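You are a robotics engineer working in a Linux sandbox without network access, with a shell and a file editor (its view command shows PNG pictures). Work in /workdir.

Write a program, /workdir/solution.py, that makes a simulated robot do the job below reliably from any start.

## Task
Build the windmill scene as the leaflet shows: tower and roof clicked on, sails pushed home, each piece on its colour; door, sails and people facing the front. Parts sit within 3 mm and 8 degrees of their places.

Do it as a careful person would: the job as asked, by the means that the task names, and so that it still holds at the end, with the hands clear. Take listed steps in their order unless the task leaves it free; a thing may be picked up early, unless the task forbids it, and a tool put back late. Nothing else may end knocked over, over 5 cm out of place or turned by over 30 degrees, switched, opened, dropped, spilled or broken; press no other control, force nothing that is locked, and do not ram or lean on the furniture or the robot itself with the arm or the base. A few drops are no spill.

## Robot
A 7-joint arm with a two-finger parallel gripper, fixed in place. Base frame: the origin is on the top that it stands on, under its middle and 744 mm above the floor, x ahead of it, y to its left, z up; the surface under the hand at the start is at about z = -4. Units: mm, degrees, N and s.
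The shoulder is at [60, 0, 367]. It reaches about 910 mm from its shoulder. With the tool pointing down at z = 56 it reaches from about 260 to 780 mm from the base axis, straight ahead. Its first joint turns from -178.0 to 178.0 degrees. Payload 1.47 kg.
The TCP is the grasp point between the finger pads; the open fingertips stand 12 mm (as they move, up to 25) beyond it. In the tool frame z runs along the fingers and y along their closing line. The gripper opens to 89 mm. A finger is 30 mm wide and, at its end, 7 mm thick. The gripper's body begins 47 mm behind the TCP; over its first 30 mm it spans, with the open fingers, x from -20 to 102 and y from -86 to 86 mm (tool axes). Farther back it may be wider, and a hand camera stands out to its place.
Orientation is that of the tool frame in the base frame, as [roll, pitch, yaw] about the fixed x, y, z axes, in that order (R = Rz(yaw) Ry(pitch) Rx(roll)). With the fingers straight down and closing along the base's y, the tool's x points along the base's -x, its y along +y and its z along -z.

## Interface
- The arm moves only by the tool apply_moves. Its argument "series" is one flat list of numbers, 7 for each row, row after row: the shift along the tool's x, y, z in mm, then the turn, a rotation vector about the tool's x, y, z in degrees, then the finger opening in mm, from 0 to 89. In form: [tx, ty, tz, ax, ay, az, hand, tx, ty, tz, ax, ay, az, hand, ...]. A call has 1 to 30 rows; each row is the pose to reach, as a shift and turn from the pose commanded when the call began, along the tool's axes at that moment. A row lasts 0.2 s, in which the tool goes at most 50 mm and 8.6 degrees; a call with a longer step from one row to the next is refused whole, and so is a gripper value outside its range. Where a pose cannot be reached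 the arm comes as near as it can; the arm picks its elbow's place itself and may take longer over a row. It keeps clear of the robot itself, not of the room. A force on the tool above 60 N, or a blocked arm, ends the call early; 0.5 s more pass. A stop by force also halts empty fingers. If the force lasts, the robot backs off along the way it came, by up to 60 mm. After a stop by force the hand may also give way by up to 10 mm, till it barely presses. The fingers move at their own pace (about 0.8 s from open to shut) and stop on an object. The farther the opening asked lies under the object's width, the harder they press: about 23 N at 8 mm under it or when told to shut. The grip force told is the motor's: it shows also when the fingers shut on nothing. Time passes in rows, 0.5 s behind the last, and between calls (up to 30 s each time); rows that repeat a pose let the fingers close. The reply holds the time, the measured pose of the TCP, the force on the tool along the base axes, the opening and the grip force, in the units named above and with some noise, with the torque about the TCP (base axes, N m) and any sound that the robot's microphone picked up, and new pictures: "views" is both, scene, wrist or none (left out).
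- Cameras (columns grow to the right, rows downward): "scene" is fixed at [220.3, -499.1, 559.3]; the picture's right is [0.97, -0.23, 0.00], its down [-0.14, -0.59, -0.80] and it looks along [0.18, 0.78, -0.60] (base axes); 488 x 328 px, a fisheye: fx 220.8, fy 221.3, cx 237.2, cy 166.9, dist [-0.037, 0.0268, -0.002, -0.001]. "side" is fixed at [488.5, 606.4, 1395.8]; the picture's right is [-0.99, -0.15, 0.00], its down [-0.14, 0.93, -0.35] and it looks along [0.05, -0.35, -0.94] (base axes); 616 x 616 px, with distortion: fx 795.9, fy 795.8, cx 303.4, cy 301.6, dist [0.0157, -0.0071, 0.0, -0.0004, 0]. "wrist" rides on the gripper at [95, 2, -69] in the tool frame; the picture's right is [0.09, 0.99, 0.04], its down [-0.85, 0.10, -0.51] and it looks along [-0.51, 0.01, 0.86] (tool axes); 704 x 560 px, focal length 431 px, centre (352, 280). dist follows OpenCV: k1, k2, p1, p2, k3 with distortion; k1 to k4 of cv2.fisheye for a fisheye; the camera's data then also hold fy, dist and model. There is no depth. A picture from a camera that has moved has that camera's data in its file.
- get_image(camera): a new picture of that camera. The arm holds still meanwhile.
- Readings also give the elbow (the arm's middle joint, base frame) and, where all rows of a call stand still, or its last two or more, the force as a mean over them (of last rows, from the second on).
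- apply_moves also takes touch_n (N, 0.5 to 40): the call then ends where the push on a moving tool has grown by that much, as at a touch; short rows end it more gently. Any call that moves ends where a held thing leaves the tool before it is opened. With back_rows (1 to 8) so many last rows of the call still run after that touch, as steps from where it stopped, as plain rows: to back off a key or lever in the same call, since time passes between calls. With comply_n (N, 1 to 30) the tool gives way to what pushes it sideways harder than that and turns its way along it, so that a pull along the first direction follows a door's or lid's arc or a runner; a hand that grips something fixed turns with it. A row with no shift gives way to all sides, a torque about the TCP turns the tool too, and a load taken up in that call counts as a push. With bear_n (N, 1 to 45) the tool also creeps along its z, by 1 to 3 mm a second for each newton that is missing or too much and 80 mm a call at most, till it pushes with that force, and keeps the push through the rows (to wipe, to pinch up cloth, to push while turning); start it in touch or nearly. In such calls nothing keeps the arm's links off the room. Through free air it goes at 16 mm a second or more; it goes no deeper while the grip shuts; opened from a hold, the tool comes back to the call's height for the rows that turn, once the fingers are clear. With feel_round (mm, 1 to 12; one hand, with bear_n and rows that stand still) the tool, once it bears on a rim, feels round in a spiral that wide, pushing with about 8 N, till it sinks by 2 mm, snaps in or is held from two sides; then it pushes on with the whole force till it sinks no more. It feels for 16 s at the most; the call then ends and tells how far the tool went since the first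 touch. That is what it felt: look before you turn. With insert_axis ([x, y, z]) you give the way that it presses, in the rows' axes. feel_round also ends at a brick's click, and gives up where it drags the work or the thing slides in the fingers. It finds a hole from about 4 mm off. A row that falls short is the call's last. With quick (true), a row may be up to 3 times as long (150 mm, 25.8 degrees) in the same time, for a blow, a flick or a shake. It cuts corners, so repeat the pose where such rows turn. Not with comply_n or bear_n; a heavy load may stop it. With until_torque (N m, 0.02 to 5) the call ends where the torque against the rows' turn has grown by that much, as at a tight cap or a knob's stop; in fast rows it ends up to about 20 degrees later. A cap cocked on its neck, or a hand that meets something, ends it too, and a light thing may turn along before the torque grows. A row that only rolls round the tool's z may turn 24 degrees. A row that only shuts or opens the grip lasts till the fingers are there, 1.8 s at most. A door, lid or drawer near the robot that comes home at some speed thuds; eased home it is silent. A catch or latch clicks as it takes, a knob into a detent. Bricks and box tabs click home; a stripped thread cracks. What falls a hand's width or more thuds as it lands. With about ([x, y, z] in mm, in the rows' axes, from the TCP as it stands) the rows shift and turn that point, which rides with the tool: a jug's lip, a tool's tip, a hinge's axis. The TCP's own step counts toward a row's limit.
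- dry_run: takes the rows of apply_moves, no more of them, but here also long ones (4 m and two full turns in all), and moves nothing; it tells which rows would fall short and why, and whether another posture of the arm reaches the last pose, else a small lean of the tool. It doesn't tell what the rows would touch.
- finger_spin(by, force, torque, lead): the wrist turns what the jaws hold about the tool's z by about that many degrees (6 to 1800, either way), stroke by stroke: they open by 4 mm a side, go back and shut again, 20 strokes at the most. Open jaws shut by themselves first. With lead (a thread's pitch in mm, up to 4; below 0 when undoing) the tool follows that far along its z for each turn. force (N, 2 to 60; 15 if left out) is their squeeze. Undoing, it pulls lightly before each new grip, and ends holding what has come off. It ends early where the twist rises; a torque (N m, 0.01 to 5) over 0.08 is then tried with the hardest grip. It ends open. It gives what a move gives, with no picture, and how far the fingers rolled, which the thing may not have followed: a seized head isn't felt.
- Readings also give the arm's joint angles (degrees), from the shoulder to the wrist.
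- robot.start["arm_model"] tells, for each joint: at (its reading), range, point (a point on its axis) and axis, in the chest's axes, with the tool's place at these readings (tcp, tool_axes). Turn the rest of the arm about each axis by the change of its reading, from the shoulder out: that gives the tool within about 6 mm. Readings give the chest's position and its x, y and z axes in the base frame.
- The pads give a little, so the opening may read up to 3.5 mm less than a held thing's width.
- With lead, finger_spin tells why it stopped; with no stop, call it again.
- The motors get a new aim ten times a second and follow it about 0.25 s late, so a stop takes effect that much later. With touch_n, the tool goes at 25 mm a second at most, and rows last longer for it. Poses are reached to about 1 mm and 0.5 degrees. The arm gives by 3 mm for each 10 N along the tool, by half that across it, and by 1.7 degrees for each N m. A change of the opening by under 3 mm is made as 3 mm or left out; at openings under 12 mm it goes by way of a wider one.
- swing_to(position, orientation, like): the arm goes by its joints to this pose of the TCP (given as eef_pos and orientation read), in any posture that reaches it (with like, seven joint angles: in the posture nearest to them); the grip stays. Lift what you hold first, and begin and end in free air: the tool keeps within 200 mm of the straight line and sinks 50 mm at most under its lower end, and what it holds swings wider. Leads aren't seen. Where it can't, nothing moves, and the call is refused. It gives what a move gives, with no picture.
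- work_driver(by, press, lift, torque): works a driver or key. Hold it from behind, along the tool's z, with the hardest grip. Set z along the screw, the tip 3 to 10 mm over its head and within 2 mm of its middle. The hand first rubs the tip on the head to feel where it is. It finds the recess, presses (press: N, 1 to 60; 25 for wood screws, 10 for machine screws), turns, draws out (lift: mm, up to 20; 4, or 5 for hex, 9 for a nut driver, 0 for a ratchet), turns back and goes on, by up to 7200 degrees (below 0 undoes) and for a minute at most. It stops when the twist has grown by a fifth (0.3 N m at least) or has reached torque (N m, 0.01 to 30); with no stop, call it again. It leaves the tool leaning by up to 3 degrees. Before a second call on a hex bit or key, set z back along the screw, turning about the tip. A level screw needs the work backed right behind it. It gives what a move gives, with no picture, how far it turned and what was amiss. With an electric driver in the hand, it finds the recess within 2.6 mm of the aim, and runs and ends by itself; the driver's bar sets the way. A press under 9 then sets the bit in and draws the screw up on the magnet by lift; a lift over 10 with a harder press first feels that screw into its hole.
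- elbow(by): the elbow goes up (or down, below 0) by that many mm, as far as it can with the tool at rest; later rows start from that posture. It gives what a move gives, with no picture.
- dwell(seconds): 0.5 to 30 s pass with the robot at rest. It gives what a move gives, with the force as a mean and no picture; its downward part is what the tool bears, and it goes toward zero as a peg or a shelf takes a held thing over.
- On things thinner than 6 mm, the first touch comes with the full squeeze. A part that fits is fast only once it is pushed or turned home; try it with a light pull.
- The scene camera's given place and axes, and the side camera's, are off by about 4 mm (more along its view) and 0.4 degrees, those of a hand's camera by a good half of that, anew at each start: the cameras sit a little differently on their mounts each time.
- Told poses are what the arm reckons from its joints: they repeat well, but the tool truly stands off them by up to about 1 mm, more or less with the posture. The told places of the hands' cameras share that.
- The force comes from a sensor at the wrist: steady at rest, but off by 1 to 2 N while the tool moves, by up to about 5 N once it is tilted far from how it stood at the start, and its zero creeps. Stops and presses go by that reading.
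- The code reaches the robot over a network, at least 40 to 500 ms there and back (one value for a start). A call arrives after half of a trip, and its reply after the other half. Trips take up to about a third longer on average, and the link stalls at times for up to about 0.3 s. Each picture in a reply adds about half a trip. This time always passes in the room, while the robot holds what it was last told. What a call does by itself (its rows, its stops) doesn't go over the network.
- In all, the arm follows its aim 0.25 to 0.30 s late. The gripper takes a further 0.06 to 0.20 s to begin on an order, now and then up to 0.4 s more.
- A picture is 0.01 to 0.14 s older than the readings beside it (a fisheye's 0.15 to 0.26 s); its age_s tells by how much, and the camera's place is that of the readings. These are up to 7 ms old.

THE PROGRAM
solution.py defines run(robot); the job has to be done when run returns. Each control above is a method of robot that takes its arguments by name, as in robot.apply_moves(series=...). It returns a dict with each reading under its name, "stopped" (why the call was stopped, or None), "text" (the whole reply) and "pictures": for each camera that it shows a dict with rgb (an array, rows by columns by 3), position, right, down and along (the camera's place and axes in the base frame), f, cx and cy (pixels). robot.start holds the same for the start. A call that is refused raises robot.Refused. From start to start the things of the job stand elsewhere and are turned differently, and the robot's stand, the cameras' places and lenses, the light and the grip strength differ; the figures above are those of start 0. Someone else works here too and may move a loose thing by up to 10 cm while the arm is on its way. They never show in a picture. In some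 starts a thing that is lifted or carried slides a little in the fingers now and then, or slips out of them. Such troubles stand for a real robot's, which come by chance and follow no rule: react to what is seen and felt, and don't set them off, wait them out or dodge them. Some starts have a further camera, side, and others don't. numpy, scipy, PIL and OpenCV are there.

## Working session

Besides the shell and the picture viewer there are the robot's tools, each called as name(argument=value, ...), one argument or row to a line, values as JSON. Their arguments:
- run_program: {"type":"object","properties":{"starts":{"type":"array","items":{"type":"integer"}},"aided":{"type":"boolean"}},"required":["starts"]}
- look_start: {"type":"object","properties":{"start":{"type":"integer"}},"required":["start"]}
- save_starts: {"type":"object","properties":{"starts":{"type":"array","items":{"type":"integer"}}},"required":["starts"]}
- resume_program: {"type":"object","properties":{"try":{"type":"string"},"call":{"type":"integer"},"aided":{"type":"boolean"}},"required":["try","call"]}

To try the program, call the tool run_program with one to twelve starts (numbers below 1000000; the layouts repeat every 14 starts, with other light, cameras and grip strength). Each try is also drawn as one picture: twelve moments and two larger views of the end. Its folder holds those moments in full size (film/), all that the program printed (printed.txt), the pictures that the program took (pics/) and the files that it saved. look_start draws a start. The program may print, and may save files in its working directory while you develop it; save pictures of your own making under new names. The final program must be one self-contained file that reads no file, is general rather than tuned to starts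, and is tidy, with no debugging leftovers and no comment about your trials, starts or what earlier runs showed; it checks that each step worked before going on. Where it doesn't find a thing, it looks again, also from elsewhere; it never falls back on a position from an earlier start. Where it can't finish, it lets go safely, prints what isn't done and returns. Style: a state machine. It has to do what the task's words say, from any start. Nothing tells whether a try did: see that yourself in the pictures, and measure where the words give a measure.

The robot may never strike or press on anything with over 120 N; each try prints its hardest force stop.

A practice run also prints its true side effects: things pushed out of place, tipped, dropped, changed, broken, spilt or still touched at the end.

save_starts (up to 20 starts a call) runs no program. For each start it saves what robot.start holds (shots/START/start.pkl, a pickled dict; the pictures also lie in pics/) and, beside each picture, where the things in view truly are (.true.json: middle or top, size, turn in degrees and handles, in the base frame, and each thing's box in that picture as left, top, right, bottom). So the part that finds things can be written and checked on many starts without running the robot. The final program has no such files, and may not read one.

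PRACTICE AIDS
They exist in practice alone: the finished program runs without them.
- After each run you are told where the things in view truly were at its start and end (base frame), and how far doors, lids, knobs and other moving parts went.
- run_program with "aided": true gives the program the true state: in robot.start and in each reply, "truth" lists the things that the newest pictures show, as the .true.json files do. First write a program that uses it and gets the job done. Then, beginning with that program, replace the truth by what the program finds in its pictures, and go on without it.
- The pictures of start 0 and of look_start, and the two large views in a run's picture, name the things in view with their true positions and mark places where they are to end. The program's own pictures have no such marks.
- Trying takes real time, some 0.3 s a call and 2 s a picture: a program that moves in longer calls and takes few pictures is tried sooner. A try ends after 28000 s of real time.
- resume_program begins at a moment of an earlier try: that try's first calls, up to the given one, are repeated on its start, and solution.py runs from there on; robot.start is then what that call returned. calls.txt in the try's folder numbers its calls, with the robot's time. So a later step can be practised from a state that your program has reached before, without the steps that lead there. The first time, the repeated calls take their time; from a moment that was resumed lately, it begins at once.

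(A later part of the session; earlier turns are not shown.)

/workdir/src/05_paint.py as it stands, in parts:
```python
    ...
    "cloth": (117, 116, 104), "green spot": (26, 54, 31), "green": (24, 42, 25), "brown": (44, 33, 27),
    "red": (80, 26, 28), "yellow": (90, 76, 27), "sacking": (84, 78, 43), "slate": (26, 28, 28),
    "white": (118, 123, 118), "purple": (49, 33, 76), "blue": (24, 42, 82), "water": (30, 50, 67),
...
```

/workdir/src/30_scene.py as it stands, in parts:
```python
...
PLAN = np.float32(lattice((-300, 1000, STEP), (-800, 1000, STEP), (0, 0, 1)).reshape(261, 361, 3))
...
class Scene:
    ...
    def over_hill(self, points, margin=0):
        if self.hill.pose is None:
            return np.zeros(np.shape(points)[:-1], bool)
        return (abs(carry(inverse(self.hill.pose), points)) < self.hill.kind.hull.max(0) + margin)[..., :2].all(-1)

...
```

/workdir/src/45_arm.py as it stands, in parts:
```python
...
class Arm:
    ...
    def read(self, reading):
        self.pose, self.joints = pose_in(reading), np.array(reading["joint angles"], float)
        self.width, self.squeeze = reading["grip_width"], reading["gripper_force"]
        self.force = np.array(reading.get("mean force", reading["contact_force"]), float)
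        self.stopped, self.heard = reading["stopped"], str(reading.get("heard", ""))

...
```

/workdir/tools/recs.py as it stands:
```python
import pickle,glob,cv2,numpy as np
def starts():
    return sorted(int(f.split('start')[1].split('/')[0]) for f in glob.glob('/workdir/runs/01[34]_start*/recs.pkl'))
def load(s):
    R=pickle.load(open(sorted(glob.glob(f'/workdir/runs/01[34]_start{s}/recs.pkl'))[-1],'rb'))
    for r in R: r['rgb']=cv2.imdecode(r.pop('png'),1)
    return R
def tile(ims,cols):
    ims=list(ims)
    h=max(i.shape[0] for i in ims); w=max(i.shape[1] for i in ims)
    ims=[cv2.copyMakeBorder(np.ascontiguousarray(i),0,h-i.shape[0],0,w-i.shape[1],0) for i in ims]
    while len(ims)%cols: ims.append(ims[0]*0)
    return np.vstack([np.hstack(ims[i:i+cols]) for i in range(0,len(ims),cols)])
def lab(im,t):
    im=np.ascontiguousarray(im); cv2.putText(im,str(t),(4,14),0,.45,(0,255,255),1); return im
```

```bash
cd /workdir; cat src/30_scene.py
```

```text
# ---------------------------------------------------------------- the scene

NOMINAL_SCALE = 1.72
STEP = 5
PLAN = np.float32(lattice((-300, 1000, STEP), (-800, 1000, STEP), (0, 0, 1)).reshape(261, 361, 3))


class Camera:
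    """The wrist camera, and what was learnt about the error of its mount and its colour cast."""

    def __init__(self, start):
        self.mount = inverse(pose_in(start)) @ camera_pose(start["pictures"]["wrist"])
        self.fix, self.gain = np.eye(4), np.ones(3)

    def balance(self, views, place):
        """Takes the commonest tint round a place for the table's."""
        colours = []
        for view in views:
            points = carry(inverse(view.pose), PLAN[norm(PLAN - place * [1, 1, 0]) < 400])
            colours.append(cv2.blur(view.rgb, (5, 5)).reshape(-1, 3)[view.index(points[view.shows(points)])])
        colours = np.vstack(colours)
        colours = colours[::1 + len(colours) // 800]
        tint = tone_of(colours)[:, 1:]
        alike = norm(tint[:, None] - tint) < 0.035
        votes = alike.sum(1) * np.exp(-0.5 * (norm(tint - TONES[TABLE, 1:]) / 0.2) ** 2)
        self.gain = COLOURS["table"] / colours[alike[votes.argmax()]].mean(0)


class Part:
    """One part of the kit: where it belongs on its host, and where it is, if that is known."""

    def __init__(self, name, kind, host=None, seat=None):
        self.name, self.kind, self.host, self.seat = name, kind, host, seat
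        self.pose, self.front_seen, self.seated, self.secured = None, False, False, False

    @property
    def shape(self):
        return self.kind.seated if self.seated else self.kind.shape

    @property
    def middle(self):
        return carry(self.pose, self.kind.middle)

    @property
    def points(self):
        return carry(self.pose, self.kind.hull)


def blurred(plan, width):
    return cv2.GaussianBlur(np.float32(plan), (0, 0), width / STEP)


def opened(plan, cells):
    return cv2.morphologyEx(np.uint8(plan), cv2.MORPH_OPEN, np.ones(cells, np.uint8)) > 0


def tally(views, points, paint):
    """In how many views each point is seen, and in how many it looks like the paint."""
    return sum(np.array(view.sample(carry(np.float32(inverse(view.pose)), np.float32(points)), paint)) for view in views)


def plan_of(views, points, paint):
    """How like the paint each point looks, on average over the views."""
    seen, like = tally(views, points, paint)
    return like / (seen + 0.3)


def cell_at(points):
    cells = np.clip((points[..., :2] - PLAN[0, 0, :2]) / STEP + 0.5, 0, np.subtract(PLAN.shape[:2], 1))
    return tuple(np.moveaxis(cells.astype(np.int16), -1, 0))


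def showing(views, point):
    return [view for view in views if view.shows(carry(inverse(view.pose), point + 12 * SIGHTS)).any()]


class Scene:
    """What the pictures have told about the table, the hill and the parts."""

    def __init__(self, camera):
        self.camera, self.scale, self.table = camera, NOMINAL_SCALE, 0.0
        self.hill, self.parts = Part("hill", hill_kind(NOMINAL_SCALE)), []
        self.zone = self.open = None
        self.walls = self.clutter = np.zeros((0, 3))

    def known(self, but=None):
        return [part for part in (self.hill, *self.parts) if part.pose is not None and part is not but]

    def over_hill(self, points, margin=0):
        if self.hill.pose is None:
            return np.zeros(np.shape(points)[:-1], bool)
        return (abs(carry(inverse(self.hill.pose), points)) < self.hill.kind.hull.max(0) + margin)[..., :2].all(-1)

    def ground(self, points):
        """The height of what a loose thing rests on at these places."""
        return self.table + HILL_TOP * self.scale * self.over_hill(points)

    def unhidden(self, views, part, place):
        """The views of a place, with the other parts that stand before it covered."""
        others = [other for other in self.known(part) if other is not self.hill]
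        return showing([view.behind((other.shape, other.pose) for other in others if part is self.hill
                                    or norm(other.middle - origin(view.pose)) < norm(place - origin(view.pose)))
                        for view in showing(views, place)], place)

    def blobs(self, part, views, height, size):
        """The places on the ground above which a patch of the part's main paints shows, clearest first."""
        ground = PLAN + self.ground(PLAN)[..., None] * Z
        share = np.zeros(PLAN.shape[:2])
        share[self.zone] = sum(plan_of(views, ground[self.zone] + height * Z, paint) for paint in part.kind.paints)
        share[self.over_hill(PLAN, 12)] *= 0.3
        for other in self.known(part)[1:]:
            share[cell_at(other.points[other.points[:, 2] < 70])] = 0
        contrast = blurred(share, size) - blurred(share, 3 * size)
        peaks = (contrast == cv2.dilate(contrast, np.ones((7, 7)))) & (contrast > max(0.015, 0.15 * contrast.max()))
        return ground[peaks][np.argsort(-contrast[peaks])[:5]]

    def search(self, part, views):
        """The best sighting of a part anywhere in view."""
        kind, guesses = part.kind, []
        size = 5 if kind.period == 90 else kind.radius / 2
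        for rests in kind.rests:
            for place in self.blobs(part, views, carry(rests, kind.middle)[:, 2].min(), size):
                near = self.unhidden(views, part, place)
                pose, score = climb(kind.shape, near, shift(place) @ rests, kind.middle, [size / 2, size / 2, 2, 2, 2, 8])
                if score > 0.25 and all(norm(other.middle - carry(pose, kind.middle)) > 22 for other in self.known(part)[1:]):
                    guesses.append((score, near, pose))
        guesses.sort(key=lambda guess: -guess[0])
        sightings = [self.fit_loose(kind, near, pose) for _, near, pose in guesses[:4]]
        return max(sightings, key=lambda sighting: sighting.quality, default=Sighting(None, 0))

    def fit_loose(self, kind, views, pose):
        """Sharpens the pose of a loose part.  One that nearly stands is expected to stand; sails rest anyhow."""
        spread = [5, 5, 3, 4, 4, 6]
        if tilt_of(pose) < 15 and kind.period != 90:
            middle = carry(pose, kind.middle)
            pose = shift([*middle[:2], self.ground(middle)]) @ turn(Z, bearing(pose[:3, 0]))
            spread = [5, 5, 0.5, 0.2, 0.2, 4]
        return sight(kind.shape, views, pose, carry(pose, kind.middle), spread)

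    def find_hill(self, views):
        """Tries the pattern of the hill's coloured spots at every place and turn; gives the best pose."""
        top = PLAN + (self.table + (HILL_TOP + SPOT_FLOOR) / 2 * self.scale) * Z
        plaster = blurred(plan_of(views, top, PAINT["plaster"]), 20)
        places, turns = PLAN[blurred(plaster, 30) >= 0.5 * plaster.max()], turn(Z, np.arange(0, 360, 4))
        scores = 0
        for at, paint in SPOTS.values():
            spots = np.sqrt(blurred(plan_of(views, top, PAINT[paint]), 7) * plaster)
            scores += spots[cell_at(places + np.float32(rotate(turns, self.scale * np.r_[at, 0]))[:, None])]
        best_turn, best_place = np.unravel_index(scores.argmax(), scores.shape)
        return shift(places[best_place] + self.table * Z) @ turns[best_turn]

    def measure_hill(self, views, reaches):
        """Finds the hill's pose and size together with the error of the camera's mount."""
        views = self.unhidden(views, self.hill, self.hill.middle)
        told = np.array([view.told for view in views])
        pose = shift(origin(self.hill.pose)) @ turn(Z, bearing(self.hill.pose[:3, 0]))

        def unpacked(numbers):
            return shift(numbers[:3]) @ pose @ turn(Z, numbers[3]), 1 + numbers[4] / 100, shift(numbers[5:8]) @ turn(numbers[8:])

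        def frames_for(numbers):
            hill, stretch, fix = unpacked(numbers)
            return inverse(told @ fix) @ hill @ np.diag([stretch, stretch, stretch, 1])

        fit = fit_outline(self.hill.shape, views, frames_for, [9, 9, 6, 5, 6, 1.5, 1.5, 3, 0.2, 0.2, 0.2], reaches)
        self.hill.pose, stretch, self.camera.fix = unpacked(fit.numbers)
        self.scale, self.table = self.scale * stretch, self.hill.pose[2, 3]
        self.hill.kind = hill_kind(self.scale)
        return fit.support

    def table_top(self, views, grid):
        """The cells of a grid where the table shows, or the hill lies."""
        ground = grid + self.table * Z
        top = opened(tally(views, ground, TABLE)[1] > 0.5, (3, 3)) | self.over_hill(ground, 8)
        labels = cv2.connectedComponents(np.uint8(top))[1]
        return labels == np.bincount(labels[top]).argmax()

    def map_table(self, views):
        """Finds the table top.  Where it ends at the back stands the leaflet, which leans, or else the fence."""
        top = opened(self.table_top(views, PLAN), (9, 9)) & (norm(PLAN) < 900)
        middle, sides, angle = cv2.minAreaRect(PLAN[top, :2])
        back = heading(angle + 90 * (sides[0] > sides[1]))
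        frame = turn(Z, bearing(back * np.sign(back[:2] @ middle)))
        hidden = opened(~self.table_top(views, carry(frame, PLAN)), (27, 19)) & (PLAN[..., 0] > 250)
        ends = PLAN[hidden.argmax(0), np.arange(PLAN.shape[1])]
        ends = ends[ends[:, 0] > 300]
        edge = np.percentile(ends[:, 0], 90)
        slope = (ends[:, None] + np.arange(0, 310, 10)[:, None] * (Z + X / np.sqrt(3))).reshape(-1, 3)
        fence = lattice((edge + 15, edge + 15, 1), (-700, 700, 25), (0, 800, 25))
        self.walls = carry(frame, np.vstack([slope[slope[:, 0] < edge][::2], fence])) + self.table * Z
        depth, lane, _ = np.moveaxis(carry(inverse(frame), PLAN), -1, 0)
        self.zone = (depth > depth[top].min()) & (depth < edge) & (lane > ends[0, 1]) & (abs(norm(PLAN) - 575) < 450)
        self.open = self.zone & (depth < np.interp(lane, ends[:, 1], ends[:, 0]))

    def map_clutter(self, views):
        """Takes whatever else hides the table for something in the way."""
        seen, bare = tally([self.without_kit(view) for view in views], PLAN + self.table * Z, TABLE)
        feet = PLAN[opened(self.open & (seen > 0) & (bare < 0.1), (3, 3))][::2]
        self.clutter = (feet[:, None] + (self.table + np.arange(5, 51, 9))[:, None] * Z).reshape(-1, 3)
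        self.carve(views)

    def without_kit(self, view):
        return view.behind((part.shape, part.pose) for part in self.known())

    def carve(self, views):
        """Nothing is in the way where the table shows through."""
        self.clutter = self.clutter[tally(views, self.clutter, TABLE)[1] < 0.3]

    def lay_out_parts(self):
        """Lists the parts in the leaflet's order, each with its seat."""
        kinds = part_kinds(self.scale)
        tower = Part("tower", kinds["tower"], self.hill, shift(self.scale * np.r_[SOCKET, 7]))
        roof = Part("roof", kinds["roof"], tower, shift(self.scale * 67 * Z))
        sails = Part("sails", kinds["sails"], roof, shift(self.scale * np.array([0, 6.2, 13.6])) @ turn(X, 90))
        self.parts = [tower, roof, sails] + [Part(name, kinds[name], self.hill, shift(self.scale * np.r_[at, SPOT_FLOOR]))
                                             for name, (at, _) in SPOTS.items()]
```

```bash
cd /workdir; cat src/40_body.py src/45_arm.py
```

```text
# ---------------------------------------------------------------- the robot's body

WIDE_OPEN = 89
FAR = 30                # gaps beyond this count alike

# Boxes are rows of (x from, x to, y from, y to, z from, z to, radius of the edges) in their link's frame.
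HAND = [(-22, 28, -53, 53, -85, -47, 6), (-38, 38, -53, 53, -155, -85, 16), (-57, -30, -16, 16, -124, -83, 2),
        (70, 113, -24, 22, -106, -57, 8), (30, 85, -12, 12, -135, -90, 8), (-20, 20, -62, 0, -185, -150, 8),
        (-42, 42, -42, 42, -310, -115, 40)]
UPPER_ARM = [(-60, 60, -60, 60, -300, 0, 58), (-10, 110, -100, 100, -60, 60, 55)]
FOREARM = [(-50, 50, -75, 116, -60, 50, 35), (-50, 50, -50, 116, -330, 0, 45)]
WRIST = [(-120, 50, -70, 60, -50, 50, 45)]


def fingertip(opening):
    """How far the fingertips stand beyond the TCP: the fingers swing on links of 55 mm."""
    return np.sqrt(55 ** 2 - (opening / 2 - 8.9) ** 2) - 30.5


def finger_boxes(opening):
    inner, tip = opening / 2, fingertip(opening)
    spans = [(0, 7.5, -10, 0), (0, 14.5, -45, -10), (2, 25, -58, -36), (0, 41, -100, -50)]
    return [(-16, 16, *sorted((side * (inner + a), side * (inner + b))), tip + back, tip + front, 2)
            for side in (-1, 1) for a, b, back, front in spans]


def box_gaps(points, boxes):
    """Distances of points from boxes, negative inside."""
    radius = boxes[..., 6]
    beyond = np.maximum(boxes[..., 0:6:2] - points, points - boxes[..., 1:6:2]) + radius[..., None]
    outside = np.maximum(beyond, 0)
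    return np.sqrt(np.einsum("...i,...i", outside, outside)) - radius


def box_corners(box):
    return np.array(list(product(box[0:2], box[2:4], box[4:6])), float)


def column(middle, radius, top):
    angle, height = lattice((0, 360, 700 / radius), (0, top, 14)).T
    return np.add(middle, radius * heading(angle) + height[:, None] * Z)


# The robot's own stand: its plate, the foot under it and the mast behind.
PLATE = (-145, 144, -131, 226, 76, 104)
STAND = np.vstack([lattice((*PLATE[0:2], 9), (*PLATE[2:4], 9), (*PLATE[4:6], 28)),
                   column((0, 0, 0), 116, 76), column((-108, 178, 0), 45, 900)])


class Obstacles:
    """Points that the robot has to keep clear of, in bundles of neighbours, and the table top."""

    def __init__(self, clouds, table):
        points = np.vstack(clouds).astype(np.float32)
        points = np.resize(points, (1, 2 ** int(np.ceil(np.log2(len(points)))), 3))
        while points.shape[1] > 32:
            widest = np.ptp(points, axis=1).argmax(1)
            order = np.take_along_axis(points, widest[:, None, None], 2).argsort(1)
            points = np.take_along_axis(points, order, 1).reshape(2 * len(points), -1, 3)
        self.points, self.table = points, table
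        self.middles = (points.max(1) + points.min(1)) / 2
        self.radii = norm(points - self.middles[:, None]).max(1)

    def gaps(self, poses, boxes):
        """How near a link's boxes come to anything, for each of the link's poses."""
        poses, boxes = np.float32(poses), np.float32(boxes)
        if len(poses) > 100:
            return np.concatenate([self.gaps(some, boxes) for some in np.array_split(poses, 2)])
        core = boxes[:, :6].reshape(-1, 3, 2) + boxes[:, 6, None, None] * [1, -1]
        lowest = (poses[:, None, 2, :3, None] * core).min(3).sum(2) - boxes[:, 6]
        gaps = np.minimum(lowest.min(1) + poses[:, 2, 3] - self.table, FAR)
        axes, places = poses[:, :3, :3], origin(poses)[:, None]
        middles = (self.middles - places) @ axes
        whole = np.where([1, 0, 1, 0, 1, 0, 1], boxes.min(0), boxes.max(0))
        pose, bundle = np.nonzero(box_gaps(middles, whole) - self.radii < gaps[:, None])
        rough = box_gaps(middles[pose, bundle][:, None], boxes)
        np.minimum.at(gaps, pose, rough.min(1) + self.radii[bundle])
        pair, box = np.nonzero(rough - self.radii[bundle, None] < gaps[pose, None])
        pose, bundle = pose[pair], bundle[pair]
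        fine = box_gaps((self.points[bundle] - places[pose]) @ axes[pose], boxes[box, None])
        np.minimum.at(gaps, pose, fine.min(1))
        return gaps


def pose_in(reading):
    pose = shift(reading["eef_pos"])
    pose[:3, :3] = Rotation.from_euler("xyz", reading["orientation"], degrees=True).as_matrix()
    return pose


class Chain:
    """The arm's joints.  Every method takes and gives many postures or poses at once."""

    def __init__(self, start):
        model = start["arm_model"]
        self.at, self.limits = np.array(model["at"]), np.array(model["range"]).T
        self.shoulder = np.add(model["point"][0], start["chest position"])
        self.points = np.add(model["point"], start["chest position"])
        self.axes = unit(model["axis"])
        self.crosses = np.cross(np.eye(3), self.axes[:, None])
        self.tool = pose_in(start)
        self.links = [(joint, self.frame(*axes), boxes) for joint, axes, boxes in
                      [(2, (2, 3, 2), UPPER_ARM), (4, (5, 5, 4), FOREARM), (5, (5, 5, 6), WRIST)]]

    def frame(self, point, y, z):
        frame = shift(self.points[point])
        frame[:3, :3] = np.stack([np.cross(self.axes[y], self.axes[z]), self.axes[y], self.axes[z]], 1)
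        return frame

    def motions(self, joints):
        """How each link is moved from where it is at the start."""
        angle = np.radians(joints - self.at)[..., None, None]
        own = np.tile(np.eye(4), angle.shape)
        own[..., :3, :3] += np.sin(angle) * self.crosses + (1 - np.cos(angle)) * (self.crosses @ self.crosses)
        own[..., :3, 3] = self.points - np.einsum("njab,jb->nja", own[..., :3, :3], self.points)
        for joint in range(1, 7):
            own[:, joint] = own[:, joint - 1] @ own[:, joint]
        return own

    def poses(self, joints):
        return self.motions(joints)[:, 6] @ self.tool

    def jacobians(self, joints):
        """The tool's poses, and how the joints move it; 5 mm count as much as a degree."""
        motions = self.motions(joints)
        tool = motions[:, 6] @ self.tool
        axes = np.einsum("njab,jb->nja", motions[..., :3, :3], self.axes)
        points = np.einsum("njab,jb->nja", motions[..., :3, :3], self.points) + origin(motions)
        sweep = np.radians(np.cross(axes, origin(tool)[:, None] - points)) / 5
        return tool, np.concatenate([sweep, axes], 2).swapaxes(1, 2)

    def plain_postures(self, goals):
        """First guesses: the arm in one plane, elbow up, with its last joint turned to suit."""
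        joints = np.tile([0.0, 10, 0, 115, 0, 45, 0], (len(goals), 1))
        joints[:, 0] = bearing(origin(goals) - 150 * goals[:, :3, 2] - self.shoulder)
        tool = self.poses(joints)
        tool = swivel(tool[:, :3, 2], goals[:, :3, 2]) @ tool
        joints[:, 6] = turn_of(inverse(tool) @ goals)[:, 2]
        return joints

    def solve(self, goals, like=None, rounds=20):
        """Postures that come as near as they can to the goals, and how awkward each is (infinite if short)."""
        joints = self.plain_postures(goals) if like is None else np.array(like, float)
        for left in range(rounds, -1, -1):
            tool, jacobian = self.jacobians(joints)
            error = np.hstack([(origin(goals) - origin(tool)) / 5, turn_of(goals @ inverse(tool))])
            square = jacobian @ jacobian.swapaxes(1, 2)
            if left:
                wish = -joints * [0, 0, 0.5, 0, 0.25, 0, 0]
                wish[:, 6] = np.clip(joints[:, 6], -155, 155) - joints[:, 6]
                wish *= like is None and left > 4
                rest = error - np.einsum("nij,nj->ni", jacobian, wish)
                step = wish + (np.linalg.solve(square + 2e-3 * np.eye(6), rest[..., None]) * jacobian).sum(1)
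                joints += step / np.maximum(1, abs(step).max(1, keepdims=True) / 20)
                if like is None:
                    joints[:, 6] = wrap(joints[:, 6])
                joints[:, 3] = np.maximum(joints[:, 3], 27)
        slack = np.minimum(joints - self.limits[0], self.limits[1] - joints).min(1)
        agility = np.sqrt(abs(np.linalg.eigvalsh(square)[:, 0]))
        strain = (8 / np.maximum(slack, 1)) ** 2 + (0.1 / (agility + 1e-3)) ** 2 + (joints[:, 2] / 60) ** 2
        return joints, np.where((norm(error) < 0.15) & (slack > 3), strain, np.inf)

    def gaps(self, joints, obstacles):
        """How near the arm's links come to anything in each posture."""
        motions = self.motions(joints)
        return np.min([obstacles.gaps(motions[:, joint] @ frame, boxes) for joint, frame, boxes in self.links], 0)

# ---------------------------------------------------------------- moving

BRISK, CAREFUL, CREEP = 120, 25, 6      # speeds in mm a second
ROW_TIME = 0.2
CRUISE_HEIGHTS = (135, 190, 250, 320, 400)
ROUTE_GAP = 22

Load = namedtuple("Load", "pose boxes")     # a held part, in the tool's frame


class Setback(Exception):
    """A step did not work out; the robot has to look again."""


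class Arm:
    """Moves the robot, and keeps its latest readings."""

    def __init__(self, robot):
        self.robot, self.chain = robot, Chain(robot.start)
        self.opening, self.load = WIDE_OPEN, None
        self.read(robot.start)
        self.aim = self.pose

    def read(self, reading):
        self.pose, self.joints = pose_in(reading), np.array(reading["joint angles"], float)
        self.width, self.squeeze = reading["grip_width"], reading["gripper_force"]
        self.force = np.array(reading.get("mean force", reading["contact_force"]), float)
        self.stopped, self.heard = reading["stopped"], str(reading.get("heard", ""))

    def slide(self, goal, speed=BRISK, rest=0, touch=None):
        """Moves the tool straight to a pose.  Tells whether it got there without being stopped."""
        start, way = self.aim, inverse(self.aim) @ goal
        whole = np.r_[origin(way), turn_of(way)]
        count = int(np.ceil(max(min(norm(whole[:3]) / speed / ROW_TIME, 30 - rest), norm(whole[3:]) / 8, 1)))
        rows = [np.r_[whole * min(row / count, 1), self.opening] for row in range(1, count + rest + 1)]
        guard = {"touch_n": touch} if touch else {}
        self.read(self.robot.apply_moves(series=np.ravel(rows).tolist(), **guard))
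        if self.stopped and "row's line" in self.stopped:
            got = origin(inverse(start) @ self.pose) @ whole[:3] / max(whole[:3] @ whole[:3], 1e-9)
            self.aim = start @ shift(got * whole[:3]) @ turn(whole[3:], np.clip(got, 0, 1))
        else:
            self.aim = self.pose if self.stopped else goal
        return not self.stopped

    def move_by(self, offset, speed=BRISK, rest=0, touch=None):
        return self.slide(shift(offset) @ self.aim, speed, rest, touch)

    def set_fingers(self, opening):
        if opening != self.opening:
            self.opening = opening
            self.slide(self.aim, rest=1)

    def swing(self, joints, goal=None):
        """Turns the joints straight to a posture, in stages short enough to be predictable."""
        count = 1 + int(abs(joints - self.joints)[:6].max() / 55)
        stages = np.linspace(self.joints, joints, count + 1)[1:]
        poses = self.chain.poses(stages)
        if goal is not None:
            poses[-1] = goal
        for stage, pose in zip(stages, poses):
            angles = Rotation.from_matrix(pose[:3, :3]).as_euler("xyz", degrees=True)
            try:
                self.read(self.robot.swing_to(position=origin(pose).tolist(), orientation=angles.tolist(),
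                                              like=stage.tolist()))
            except self.robot.Refused as refusal:
                raise Setback(f"a swing was refused: {refusal}")
            self.aim = self.pose if self.stopped else pose
            if self.stopped:
                raise Setback(self.stopped)

    def hand_gaps(self, poses, obstacles, opening, load=None):
        gaps = obstacles.gaps(poses, HAND + finger_boxes(opening))
        return np.minimum(gaps, obstacles.gaps(poses @ load.pose, load.boxes)) if load else gaps

    def lifted(self, joints, height):
        """A posture like this one in which the hand and its load are at least so high."""
        pose = self.chain.poses(joints[None])[0]
        solids = [(pose, HAND + finger_boxes(self.width))]
        if self.load:
            solids.append((pose @ self.load.pose, self.load.boxes))
        rise = height - min(carry(frame, box_corners(box))[:, 2].min() for frame, boxes in solids for box in boxes)
        if rise < 12:
            return joints
        inward = -unit((origin(pose) - self.chain.shoulder) * [1, 1, 0])
        goals = shift(rise * (Z + np.outer([0, 0.25, -0.25, 0.5, -0.5, 1], inward))) @ pose
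        postures, strain = self.chain.solve(goals, np.tile(joints, (len(goals), 1)))
        return postures[np.argmax(strain < 12)] if (strain < 12).any() else joints

    def route_slack(self, route, obstacles):
        """By how much a route keeps farther from things than it must; near its ends it may pass closer."""
        levers = [14, 14, 9, 11, 5, 5, 2]       # mm that a degree of each joint can move the hand
        legs = [np.linspace(a, b, 2 + int(norm((b - a) * levers) / 14)) for a, b in zip(route, route[1:])]
        joints = np.vstack(legs)
        poses = self.chain.poses(joints)
        gaps = np.minimum(self.hand_gaps(poses, obstacles, self.width, self.load), self.chain.gaps(joints, obstacles))
        allowed = [min(0.7 * gaps[end], gaps[end] - 1) + 0.12 * norm(origin(poses) - origin(poses[end]))
                   for end in (0, -1)]
        return (gaps - np.minimum(np.minimum(*allowed), ROUTE_GAP)).min()

    def route_to(self, joints, obstacles):
        """The postures on a clear way up, across and down to a posture, or None."""
        ends = (self.joints, joints)
        for height in CRUISE_HEIGHTS:
            up, down = (self.lifted(end, obstacles.table + height) for end in ends)
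            if self.route_slack([self.joints, up, down, joints], obstacles) >= 0:
                return [up, down, joints]
        tucked = [np.array([end[0], -15, 0, 105, 0, 60, end[6]]) for end in ends]
        route = [up, *tucked, down, joints]
        return route if self.route_slack([self.joints, *route], obstacles) >= 0 else None

    def travel(self, goal, joints, obstacles):
        """Takes the tool to a pose in the given posture.  Tells whether there was a clear way."""
        route = self.route_to(joints, obstacles)
        if route is None:
            return False
        for posture in route[:-1]:
            if abs(posture - self.joints).max() > 0.5 and posture is not joints:
                self.swing(posture)
        self.swing(joints, goal)
        return True
```

```bash
cd /workdir; cat exp/e6.py; cat tools/dev.py tools/t4.py; cat exp/e4.py exp/e5.py
```

```text
import sys,pickle,time
sys.path.insert(0,'/workdir/tools')
def run(robot):
    sys.stdout=open('log.txt','w',buffering=1); t0=time.time(); print(t0)
    np.set_printoptions(suppress=True,precision=1,linewidth=200)
    arm=Arm(robot); recs=[]; T={}
    def campose(p):
        P=shift(p['position']); P[:3,:3]=Rotation.from_matrix(np.stack([p[k] for k in ("right","down","along")],1)).as_matrix(); return P
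    mount=inverse(arm.pose)@campose(robot.start['pictures']['wrist'])
    def note(tr):
        for t in tr or []:
            if 'centre' not in t: continue
            k=t['name']
            if not any(w in k for w in ('figure','mill ','sail','sack','well','hill')): k+=str(np.round(np.array(t['centre'])/30))
            T[k]=t
    note(robot.start['truth'])
    def pic(tag):
        r=robot.get_image(camera='wrist'); p=dict(r['pictures']['wrist']); note(r['truth'])
        p['png']=cv2.imencode('.png',p.pop('rgb'))[1]
        p.update(tag=tag,tool=arm.pose,w=arm.width,truth=r['truth']); recs.append(p)
    def obst():
        cl=[STAND]
        for t in T.values():
            sz=np.array(t['size']); c=np.array(t['centre'])
            if 'leaflet' in t['name']:
                u,v=lattice((-sz[0]/2,sz[0]/2,12),(-.5,.5,.03)).T; pts=np.c_[u,v*sz[1],v*sz[2]]
                if norm(c[:2])<800: pts=np.vstack([pts,lattice((-700,700,25),(sz[1]/2+20,sz[1]/2+20,1),(-100,500,25))])
            else:
                if 'tower' in t['name']: sz=sz[::-1]
                pts=lattice(*[(-a/2,a/2,12) for a in sz])
            cl.append(carry(shift(c)@turn(Z,t['yaw']),pts))
        return Obstacles(cl,0)
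    O=Obstacles([STAND],150)
    out=origin(arm.pose)-arm.chain.shoulder
    arm.move_by(-unit(out*[1,1,0])*max(0,norm(out[:2])-380)+Z*(400-arm.pose[2,3]))
    def facing(az,tilt): return turn(Z,az)@turn(Y,-np.asarray(tilt,float))@turn(X,180)
    ring=[(az,400,10,0) for az in range(-100,101,40)]+[(az,470,0,150) for az in range(95,-116,-30)]
    for az,r,tilt,spin in ring:
        G=shift([60,0,380]+r*heading(az))@facing(az,tilt)@turn(Z,spin)
        q,c=arm.chain.solve(G[None]); ok=arm.travel(G,q[0],O); print('survey',az,ok,q[0],c,arm.joints-q[0]); pic('survey')
    def look(target,dists,els,taken,tag,O):
        az,el,d,flip=lattice((0,330,30),(*els,12),(*dists,40),(0,1,1)).T
        R=facing(az+180*(1-flip),np.where(flip,121-el,el-59))
        eye=target-rotate(R,mount[:3,2])*d[:,None]; G=shift(eye-rotate(R,origin(mount)))@R
        q,c=arm.chain.solve(G); gap=np.minimum(arm.hand_gaps(G,O,arm.width),arm.chain.gaps(q,O))
        sep=np.min([angle_between(eye-target,e-target) for e in taken]+[np.full(len(az),70.)],0)
        cost=c+np.where(gap<20,np.inf,0)-sep/10+d/80+abs(q-arm.joints).max(1)/100+flip*(121-el)/40
        for i in np.argsort(cost)[:6]:
            try:
                if np.isfinite(cost[i]) and arm.travel(G[i],q[i],O):
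                    print(tag,az[i],el[i],d[i],flip[i],q[i],arm.joints-q[i],origin(arm.pose)-origin(G[i]),'%.0f'%(time.time()-t0)); taken.append(eye[i]); pic(tag); return
            except Setback as e: print('SETBACK',e,q[i])
        print('NOLOOK',tag)
    hill=T['plaster hill']; taken=[]
    for dists,els in [((260,300),(60,84)),((280,320),(35,47)),((280,320),(35,47)),((170,210),(59,71)),((170,210),(47,59))]:
        look(np.array(hill['centre']),dists,els,taken,'hill',obst())
    for k in list(T):
        if any(w in k for w in ('figure','mill ','sail c','clay')):
            taken=[]
            for n in range(2): look(np.array(T[k]['centre']),(190,270),(35,59),taken,T[k]['name'],obst())
    pickle.dump(recs,open('recs.pkl','wb')); print('done',time.time()-t0,time.process_time())
import sys,time,pickle,glob,os
sys.path.insert(0,'/workdir/tools')
from recs import *
for _f in sorted(glob.glob('/workdir/src/*.py')): exec(compile(open(_f).read(),_f,'exec'))
np.set_printoptions(suppress=True,precision=2,linewidth=200)
def overlay(v,shape,frame,half=None,size=256,draw=True):
    idx,l,r=shape.outline_seen(origin(inverse(frame))); px=v.pixels(carry(frame,shape.edges.middle[idx]))
    c=(px.max(0)+px.min(0))/2; h=half or (px.max(0)-px.min(0)).max()/2+8; k=size/(2*h)
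    A=np.array([[k,0,-k*(c[0]-h)],[0,k,-k*(c[1]-h)]])
    im=cv2.warpAffine((255*np.clip((v.rgb*v.camera.gain)[:,:,::-1]/255,0,1)**.7).astype(np.uint8),A,(size,size),flags=cv2.INTER_CUBIC)
    if draw:
        for p in (px@A[:,:2].T+A[:,2])[v.shows(carry(frame,shape.edges.middle[idx]))]: cv2.circle(im,(int(p[0]*8),int(p[1]*8)),4,(0,255,255),-1,cv2.LINE_AA,3)
    return np.ascontiguousarray(im[::-1,::-1])
def truths(R):
    T=[]
    for r in R:
        for t in r['truth'] or []:
            if 'centre' not in t: continue
            same=[i for i,u in enumerate(T) if u['name']==t['name'] and (norm(np.subtract(u['centre'],t['centre']))<22 or any(w in t['name'] for w in ('figure','mill ','sail c','sack','well','hill')))]
            if same: T[same[0]]=t
            else: T.append(t)
    return T
def kind_of(name):
    for k in ('hill','tower','roof','cypress','sack','well','miller','shepherd','drummer','lavender seller','water carrier'):
        if k in name and any(w in name for w in('figure','mill ','clay','plaster')): return k
    if name=='sail cross': return 'sails'
class Cam: pass
def shapes():
    SH={'hill':Shape(hill_skins()),'tower':Shape(tower_skins()),'roof':Shape(roof_skins()),'sails':Shape(sails_skins()),'cypress':Shape(cypress_skins()),'sack':Shape(sack_skins()),'well':Shape(well_skins())}
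    SH.update({k:Shape(figure_skins(*v)) for k,v in FIGURES.items()}); return SH
from dev import *
F=pickle.load(open('/workdir/tmp/truefit.pkl','rb')); ims=[]
for s in (list(map(int,sys.argv[1:])) or starts()):
    R=load(s); st=pickle.load(open(f'/workdir/shots/{s}/start.pkl','rb')); cam=Camera(st); t0=time.time(); T=truths(R)
    V=[View(cam,r,r['w']) for r in R if r['tag']=='survey']; cam.balance(V,np.array(st['eef_pos']))
    S=Scene(cam); S.hill.pose=S.find_hill(V); sc=0; H=F[s]['objs'][0][1];  su=S.measure_hill(V,[16,8,4,2]); H=F[s]['objs'][0][1]
    0 and print(s,'hill %.2f %.2f'%(sc,su),origin(S.hill.pose)-origin(H),'%.3f'%(S.scale-F[s]['sc']),origin(cam.fix)-origin(F[s]['fix']),'%.1fs'%(time.time()-t0))
    S.map_table(V); S.lay_out_parts(); line=''
    for p in S.parts:
        p.pose,sc=S.search(p,V)
        if p.name=='sack' and sc<.4: print(S.blobs(p,V,22,7).round(),[t['centre'] for t in T if 'sack' in t['name']],[tone_of(v.rgb.reshape(-1,3)[v.index(carry(inverse(v.pose),np.array(t['centre'])))]*cam.gain) for t in T if 'sack' in t['name'] for v in showing(V,np.array(t['centre']))],TONES[PAINT['sacking']])
        d=min(norm((p.middle-t['centre'])[:2]) for t in T if kind_of(t['name'])==p.name.replace('left ','').replace('right ','')) if p.pose is not None else -1
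        line+=' %s%.0f/%.0f%s'%(p.name[:2],100*sc,d,'!!' if d>18 or d<0 else '')
    S.map_clutter(V)
    print(s,line,'%.1fs'%(time.time()-t0),len(S.walls),len(S.clutter))
    im=np.zeros((261,361,3),np.uint8); im[S.zone]=(40,70,40); im[S.open]=(60,110,60)
    for pts,col in ((S.walls,(255,120,0)),(S.clutter,(0,0,255)),(np.vstack([p.points for p in S.known()]),(0,255,255))):
        pts=pts[np.argsort(pts[:,2])]; i=np.int32((pts[:,:2]+[300,800])/5+.5); ok=(i>=0).all(1)&(i<[261,361]).all(1); im[tuple(i[ok].T)]=(np.array(col)*(.4+.6*pts[ok,2:]/pts[:,2].max()))
    for t in T:
        if kind_of(t['name']) is None: b=cv2.boxPoints((t['centre'][:2],t['size'][:2],t['yaw'])); cv2.polylines(im,[np.int32((b[:,::-1]+[800,300])/5)],True,(255,255,255))
    ims.append(lab(im[::-1,::-1],s))
cv2.imwrite('/workdir/tmp/a.png',tile(ims,4))
import sys
def tip(w): return 11.5+np.sqrt(55**2-(35.5-(88.8-w)/2)**2)-42
def hd(a): a=np.radians(a); return np.array([np.cos(a),np.sin(a),0])
Zv=np.array([0,0,1.])
def run(robot):
    sys.stdout=open('log.txt','w',buffering=1)
    A=Arm(robot); s=1.729; tz=-8.1
    def truth(*ns):
        d=A.pic('side','side'); t=[t for t in d['truth'] if any(n in t['name'] for n in ns)]
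        print('   TRUTH',[(x['name'],x['centre'],x['yaw'],x['tilt'],x['foot_top_z']) for x in t]); return [x for x in t if ns[0] in x['name']][0] if t else None
    def hop(p,R,g=None,h=280):
        if A.p[2]<h-10: A.go([*A.p[:2],h])
        A.swing([p[0],p[1],max(p[2],h)],R)
        if g is not None: A.go(A.p,g=g,hold=3)
        A.go(p)
    t=truth('tower'); c=np.array(t['centre']); yaw=t['yaw']
    R=toolR(yaw+180,45); p=c+hd(yaw)*20+Zv*6
    hop(p-R[:,2]*70,R,80); A.go(p,step=10,touch_n=5); A.go(A.p,g=0,hold=4); A.pic('held')
    A.go(A.p+Zv*200); A.pic('held')
    R2=toolR(yaw+180,-45); q=np.array([400,440,tz+63.3+20])
    hop(q+Zv*15,R2); A.go(q-Zv*5,step=2,touch_n=3); A.go(A.p,g=80,hold=4); A.go(A.p-R2[:,2]*80); A.pic('stood'); A.go(A.p+Zv*150)
    A.swing(*lookpose([400,440,100],48,60,170)); A.pic('top')
    t=[t for t in A.pics[-1]['truth'] if 'tower' in t['name']][0]; print(t); c=np.array(t['centre'],float); yaw=t['yaw']
    Hc=np.array([486.26,141.58,0]); hy=-128.84; sock=Hc+s*(-36.4*hd(hy)+20.5*hd(hy+90))
    R=toolR(yaw+90,0); p=np.r_[c[:2],tz+73*s-8]
    hop(p+Zv*40,R,80); A.go(p,step=10,touch_n=5); A.go(A.p,g=0,hold=4); A.go(A.p+Zv*80); A.pic('held')
    R=toolR(hy+90,0); p=sock+Zv*(tz+(73+7)*s-8)
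    hop(p+Zv*25,R); A.pic('pre'); A.go(p-Zv*5,step=1,touch_n=4); A.pic('touch'); print('left',A.mp-p)
    for f in range(14):
        r=A.go(A.p-Zv*2,hold=1); print('left',A.mp-p)
        if r.get('heard'): break
    p=A.mp; A.go(p,hold=2); A.go(p+Zv*2,hold=2); A.go(p+Zv*4,hold=2); A.go(p+Zv*6,hold=2); truth('tower','hill','roof')
    A.pic('pressed'); A.go(p,step=2); A.go(A.p,g=80,hold=4); A.go(A.p+Zv*100); truth('tower','hill')
    R=toolR(-33.84+90,0); p=np.array([589.15,352.92,tz+8*s+21])
    hop(p+Zv*80,R,85); A.go(p,step=10,touch_n=5); A.go(A.p,g=0,hold=4); A.go(A.p+Zv*100); A.pic('held')
    R=toolR(hy+90,0); p=sock+Zv*(tz+(73+7-6+8)*s+21)
    hop(p+Zv*25,R); A.pic('pre'); A.go(p-Zv*5,step=1,touch_n=4); A.pic('touch'); print('left',A.mp-p)
    for f in range(14):
        r=A.go(A.p-Zv*2,hold=1); print('left',A.mp-p)
        if r.get('heard'): break
    p=A.mp; A.go(p,hold=2); A.go(p+Zv*2,hold=2); A.go(p+Zv*4,hold=2); A.go(p+Zv*6,hold=2); truth('tower','hill','roof')
    A.pic('pressed'); A.go(p,step=2); A.go(A.p,g=85,hold=4); A.go(A.p+Zv*100); truth('roof','tower','hill')
    A.swing(*lookpose(sock+Zv*130,hy+90,35,200)); A.pic('mill')
    R=toolR(-40,45); k=np.array([707.25,318.44,39*s]); p=k-R[:,2]*15
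    hop(p-R[:,2]*60,R,40,h=200); A.pic('sail'); A.go(p,step=5,touch_n=3); A.go(A.p,g=0,hold=4); A.pic('sail'); A.go(A.p+Zv*60,step=5); A.go(A.p+Zv*80); A.pic('sailheld')
    R=toolR(hy-90,-45); f=hd(hy-90); k=sock+Zv*(tz+(73+7-6+13.5)*s)+f*(15.8+17)*s; p=k-R[:,2]*15
    hop(p+f*60,R,h=330); A.pic('pre'); truth('sail','roof','tower','hill')
    A.go(p+f*20,step=2,touch_n=3); print('left',(A.mp-p)@f); A.pic('in')
    A.go(p-f*3,step=1,touch_n=3); print('left',(A.mp-p)@f); A.pic('in'); truth('sail','roof','tower','hill')
    for i in range(8):
        r=A.go(A.p-f*0.7,hold=2); print('left',(A.mp-p)@f)
    A.pic('in'); truth('sail','roof','tower','hill')
    A.go(A.p+f*2,hold=2)
    A.go(A.p,g=40,hold=4); A.go(A.p-R[:,2]*60,step=10); A.pic('out'); truth('sail','roof','tower','hill')
    A.go(A.p+Zv*150)
    A.swing(*lookpose(sock+Zv*140+f*30,hy+180,50,200)); A.pic('mill')
    A.save()
import sys
def hd(a): a=np.radians(a); return np.array([np.cos(a),np.sin(a),0])
Zv=np.array([0,0,1.])
def run(robot):
    sys.stdout=open('log.txt','w',buffering=1)
    print(robot.start.keys())
    if 'arm_model' not in robot.start:
        st=pickle.load(open('/workdir/shots/9/start.pkl','rb')); cur=robot.start; robot.start=st; A=Arm(robot); A.upd(cur); A.p=A.mp; A.R=A.mR
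    else: A=Arm(robot)
    s=1.729; tz=-8.1
    def truth(*ns):
        d=A.pic('side','side'); t=[t for t in d['truth'] if any(n in t['name'] for n in ns)]
        print('   TRUTH',[(x['name'],x['centre'],x['yaw'],x['tilt'],x['foot_top_z']) for x in t]); return [x for x in t if ns[0] in x['name']][0] if t else None
    def hop(p,R,g=None,h=280):
        if A.p[2]<h-10: A.go([*A.p[:2],h])
        A.swing([p[0],p[1],max(p[2],h)],R)
        if g is not None: A.go(A.p,g=g,hold=3)
        A.go(p)
    hy=-128.7; sock=np.array([554.8,169.0,0])
    R=toolR(hy+90,0); hop(sock+Zv*220,R,20); A.go(sock+Zv*195,step=1,touch_n=3); A.pic('cone')
    for f in range(14):
        r=A.go(A.p-Zv*2,hold=1); print('z',A.mp)
        if r.get('heard') or r['contact_force'][2]>48: break
    A.go(sock+Zv*230); truth('roof','tower','hill')
    R=toolR(-40,45); k=np.array([707.25,318.44,39*s]); p=k-R[:,2]*15
    hop(p-R[:,2]*60,R,40,h=280); A.go(p,step=5,touch_n=3); A.go(A.p,g=0,hold=4); A.go(A.p+Zv*60,step=5); A.go(A.p+Zv*80); A.pic('sailheld')
    R=toolR(hy-90,-45); f=hd(hy-90); k=sock+Zv*(tz+(73+7-6+13.5)*s)+f*(15.8+17)*s; p=k-R[:,2]*15
    hop(p+f*60,R,h=330); A.pic('pre'); truth('sail c','roof','tower','hill')
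    A.go(p+f*20,step=2,touch_n=3); print('left',(A.mp-p)@f); A.pic('in')
    A.go(p-f*3,step=1,touch_n=3); print('left',(A.mp-p)@f); A.pic('in'); truth('sail c','roof','tower','hill')
    for i in range(12):
        r=A.go(A.p-f*0.7,hold=2); print('left',(A.mp-p)@f)
        if r.get('heard'): break
    A.pic('in'); truth('sail c','roof','tower','hill')
    for i in range(4): A.go(A.p+f*1.5,hold=2)
    A.go(A.p,g=40,hold=4); A.go(A.p-R[:,2]*60,step=10); A.pic('out'); truth('sail c','roof','tower','hill')
    A.go(A.p+Zv*150)
    A.swing(*lookpose(sock+Zv*140+f*30,hy+180,50,200)); A.pic('mill')
    robot.dwell(seconds=30); A.pic('mill'); truth('sail c')
    A.save()
```

View /workdir/start0/pics/000_side.png

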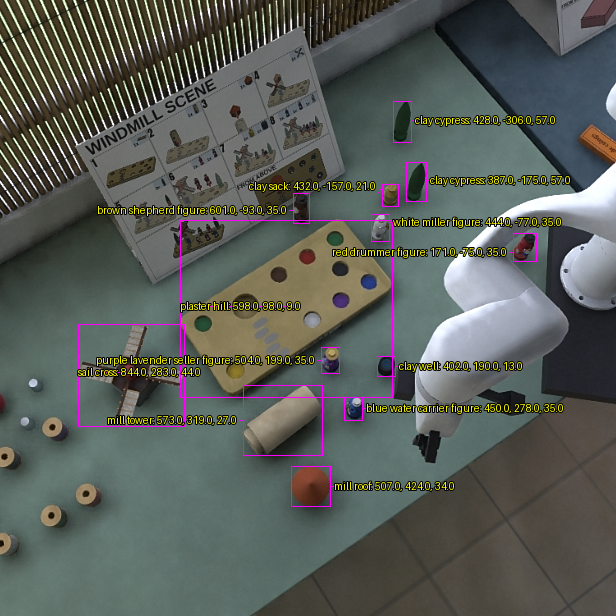

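```bash
cd /workdir; sed -i 's/"sacking": (84, 78, 43)/"sacking": (86, 77, 35)/' src/05_paint.py
python - <<'E'
import re
p='src/30_scene.py'; s=open(p).read()
s=s.replace("""        share[self.over_hill(PLAN, 12)] *= 0.3
""","""        share[self.over_hill(PLAN, 12) | ~self.open] *= 0.3
""")
open(p,'w').write(s)
E
cd tools; cat recs.py; time python t4.py
```

```text
import pickle,glob,cv2,numpy as np
def starts():
    return sorted(int(f.split('start')[1].split('/')[0]) for f in glob.glob('/workdir/runs/01[34]_start*/recs.pkl'))
def load(s):
    R=pickle.load(open(sorted(glob.glob(f'/workdir/runs/01[34]_start{s}/recs.pkl'))[-1],'rb'))
    for r in R: r['rgb']=cv2.imdecode(r.pop('png'),1)
    return R
def tile(ims,cols):
    ims=list(ims)
    h=max(i.shape[0] for i in ims); w=max(i.shape[1] for i in ims)
    ims=[cv2.copyMakeBorder(np.ascontiguousarray(i),0,h-i.shape[0],0,w-i.shape[1],0) for i in ims]
    while len(ims)%cols: ims.append(ims[0]*0)
    return np.vstack([np.hstack(ims[i:i+cols]) for i in range(0,len(ims),cols)])
def lab(im,t):
    im=np.ascontiguousarray(im); cv2.putText(im,str(t),(4,14),0,.45,(0,255,255),1); return im
14  to78/6 ro82/3 sa61/5 le73/2 ri71/2 dr45/1 sh70/4 sa64/2 we64/2 wa75/3 la70/4 mi63/2 6.5s 3831 2118
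15  to73/4 ro73/2 sa21/691!! le72/1 ri67/0 dr25/882!! sh60/1 sa65/2 we66/1 wa54/0 la33/317!! mi53/3 5.8s 4397 4462
16  to71/3 ro67/3 sa65/3 le75/2 ri73/2 dr46/2 sh58/1 sa58/2 we64/3 wa50/2 la71/1 mi66/1 5.5s 4182 1777
17  to80/2 ro75/3 sa61/15 le77/1 ri73/2 dr59/2 sh67/2 sa66/2 we62/2 wa64/2 la54/1 mi55/1 6.6s 4053 2077
18  to66/3 ro73/1 sa58/1 le68/1 ri56/1 dr51/2 sh63/2 sa47/1 we57/1 wa52/2 la68/2 mi57/1 7.7s 4051 2425
19  to67/1 ro76/2 sa65/1 le74/0 ri68/1 dr57/1 sh70/3 sa66/1 we57/1 wa62/2 la78/2 mi58/1 5.9s 4149 2265
20  to70/2 ro63/1 sa55/1 le74/1 ri73/1 dr53/2 sh62/2 sa57/1 we65/1 wa62/1 la65/2 mi63/2 7.0s 4403 2332
21  to52/4 ro77/1 sa56/2 le77/1 ri75/1 dr64/2 sh66/2 sa62/1 we70/1 wa61/1 la72/1 mi65/3 6.2s 4188 3187
22  to78/3 ro81/0 sa53/13 le81/1 ri78/1 dr59/2 sh68/1 sa67/1 we68/1 wa64/2 la66/2 mi58/2 6.5s 4268 2656
23  to73/3 ro78/1 sa62/0 le81/1 ri76/1 dr66/1 sh69/2 sa52/1 we63/0 wa62/2 la67/2 mi65/2 6.3s 3819 2827
24  to59/1 ro76/1 sa62/1 le77/0 ri70/1 dr59/2 sh60/2 sa61/1 we63/0 wa63/1 la70/2 mi65/2 6.0s 4002 3065
25  to52/1 ro70/1 sa44/19!! le82/1 ri76/1 dr61/1 sh64/2 sa57/0 we65/0 wa63/2 la66/2 mi47/2 6.7s 4664 1320
26  to77/2 ro72/1 sa60/2 le67/1 ri70/1 dr64/1 sh67/2 sa66/1 we47/1 wa67/2 la70/2 mi50/1 5.6s 3864 1663
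27  to75/2 ro83/1 sa70/2 le73/0 ri73/1 dr64/1 sh68/1 sa64/0 we61/1 wa53/2 la73/2 mi56/2 5.6s 4195 3204
30  to62/1 ro75/2 sa63/2 le72/0 ri62/1 dr61/3 sh68/2 sa59/1 we69/1 wa48/2 la72/3 mi63/2 6.8s 3945 3194
31  to76/3 ro77/0 sa63/14 le74/1 ri71/0 dr65/3 sh68/2 sa65/1 we70/0 wa61/1 la71/2 mi61/2 7.0s 3912 1842
real	1m47.046s
user	1m53.031s
sys	0m0.366s
```

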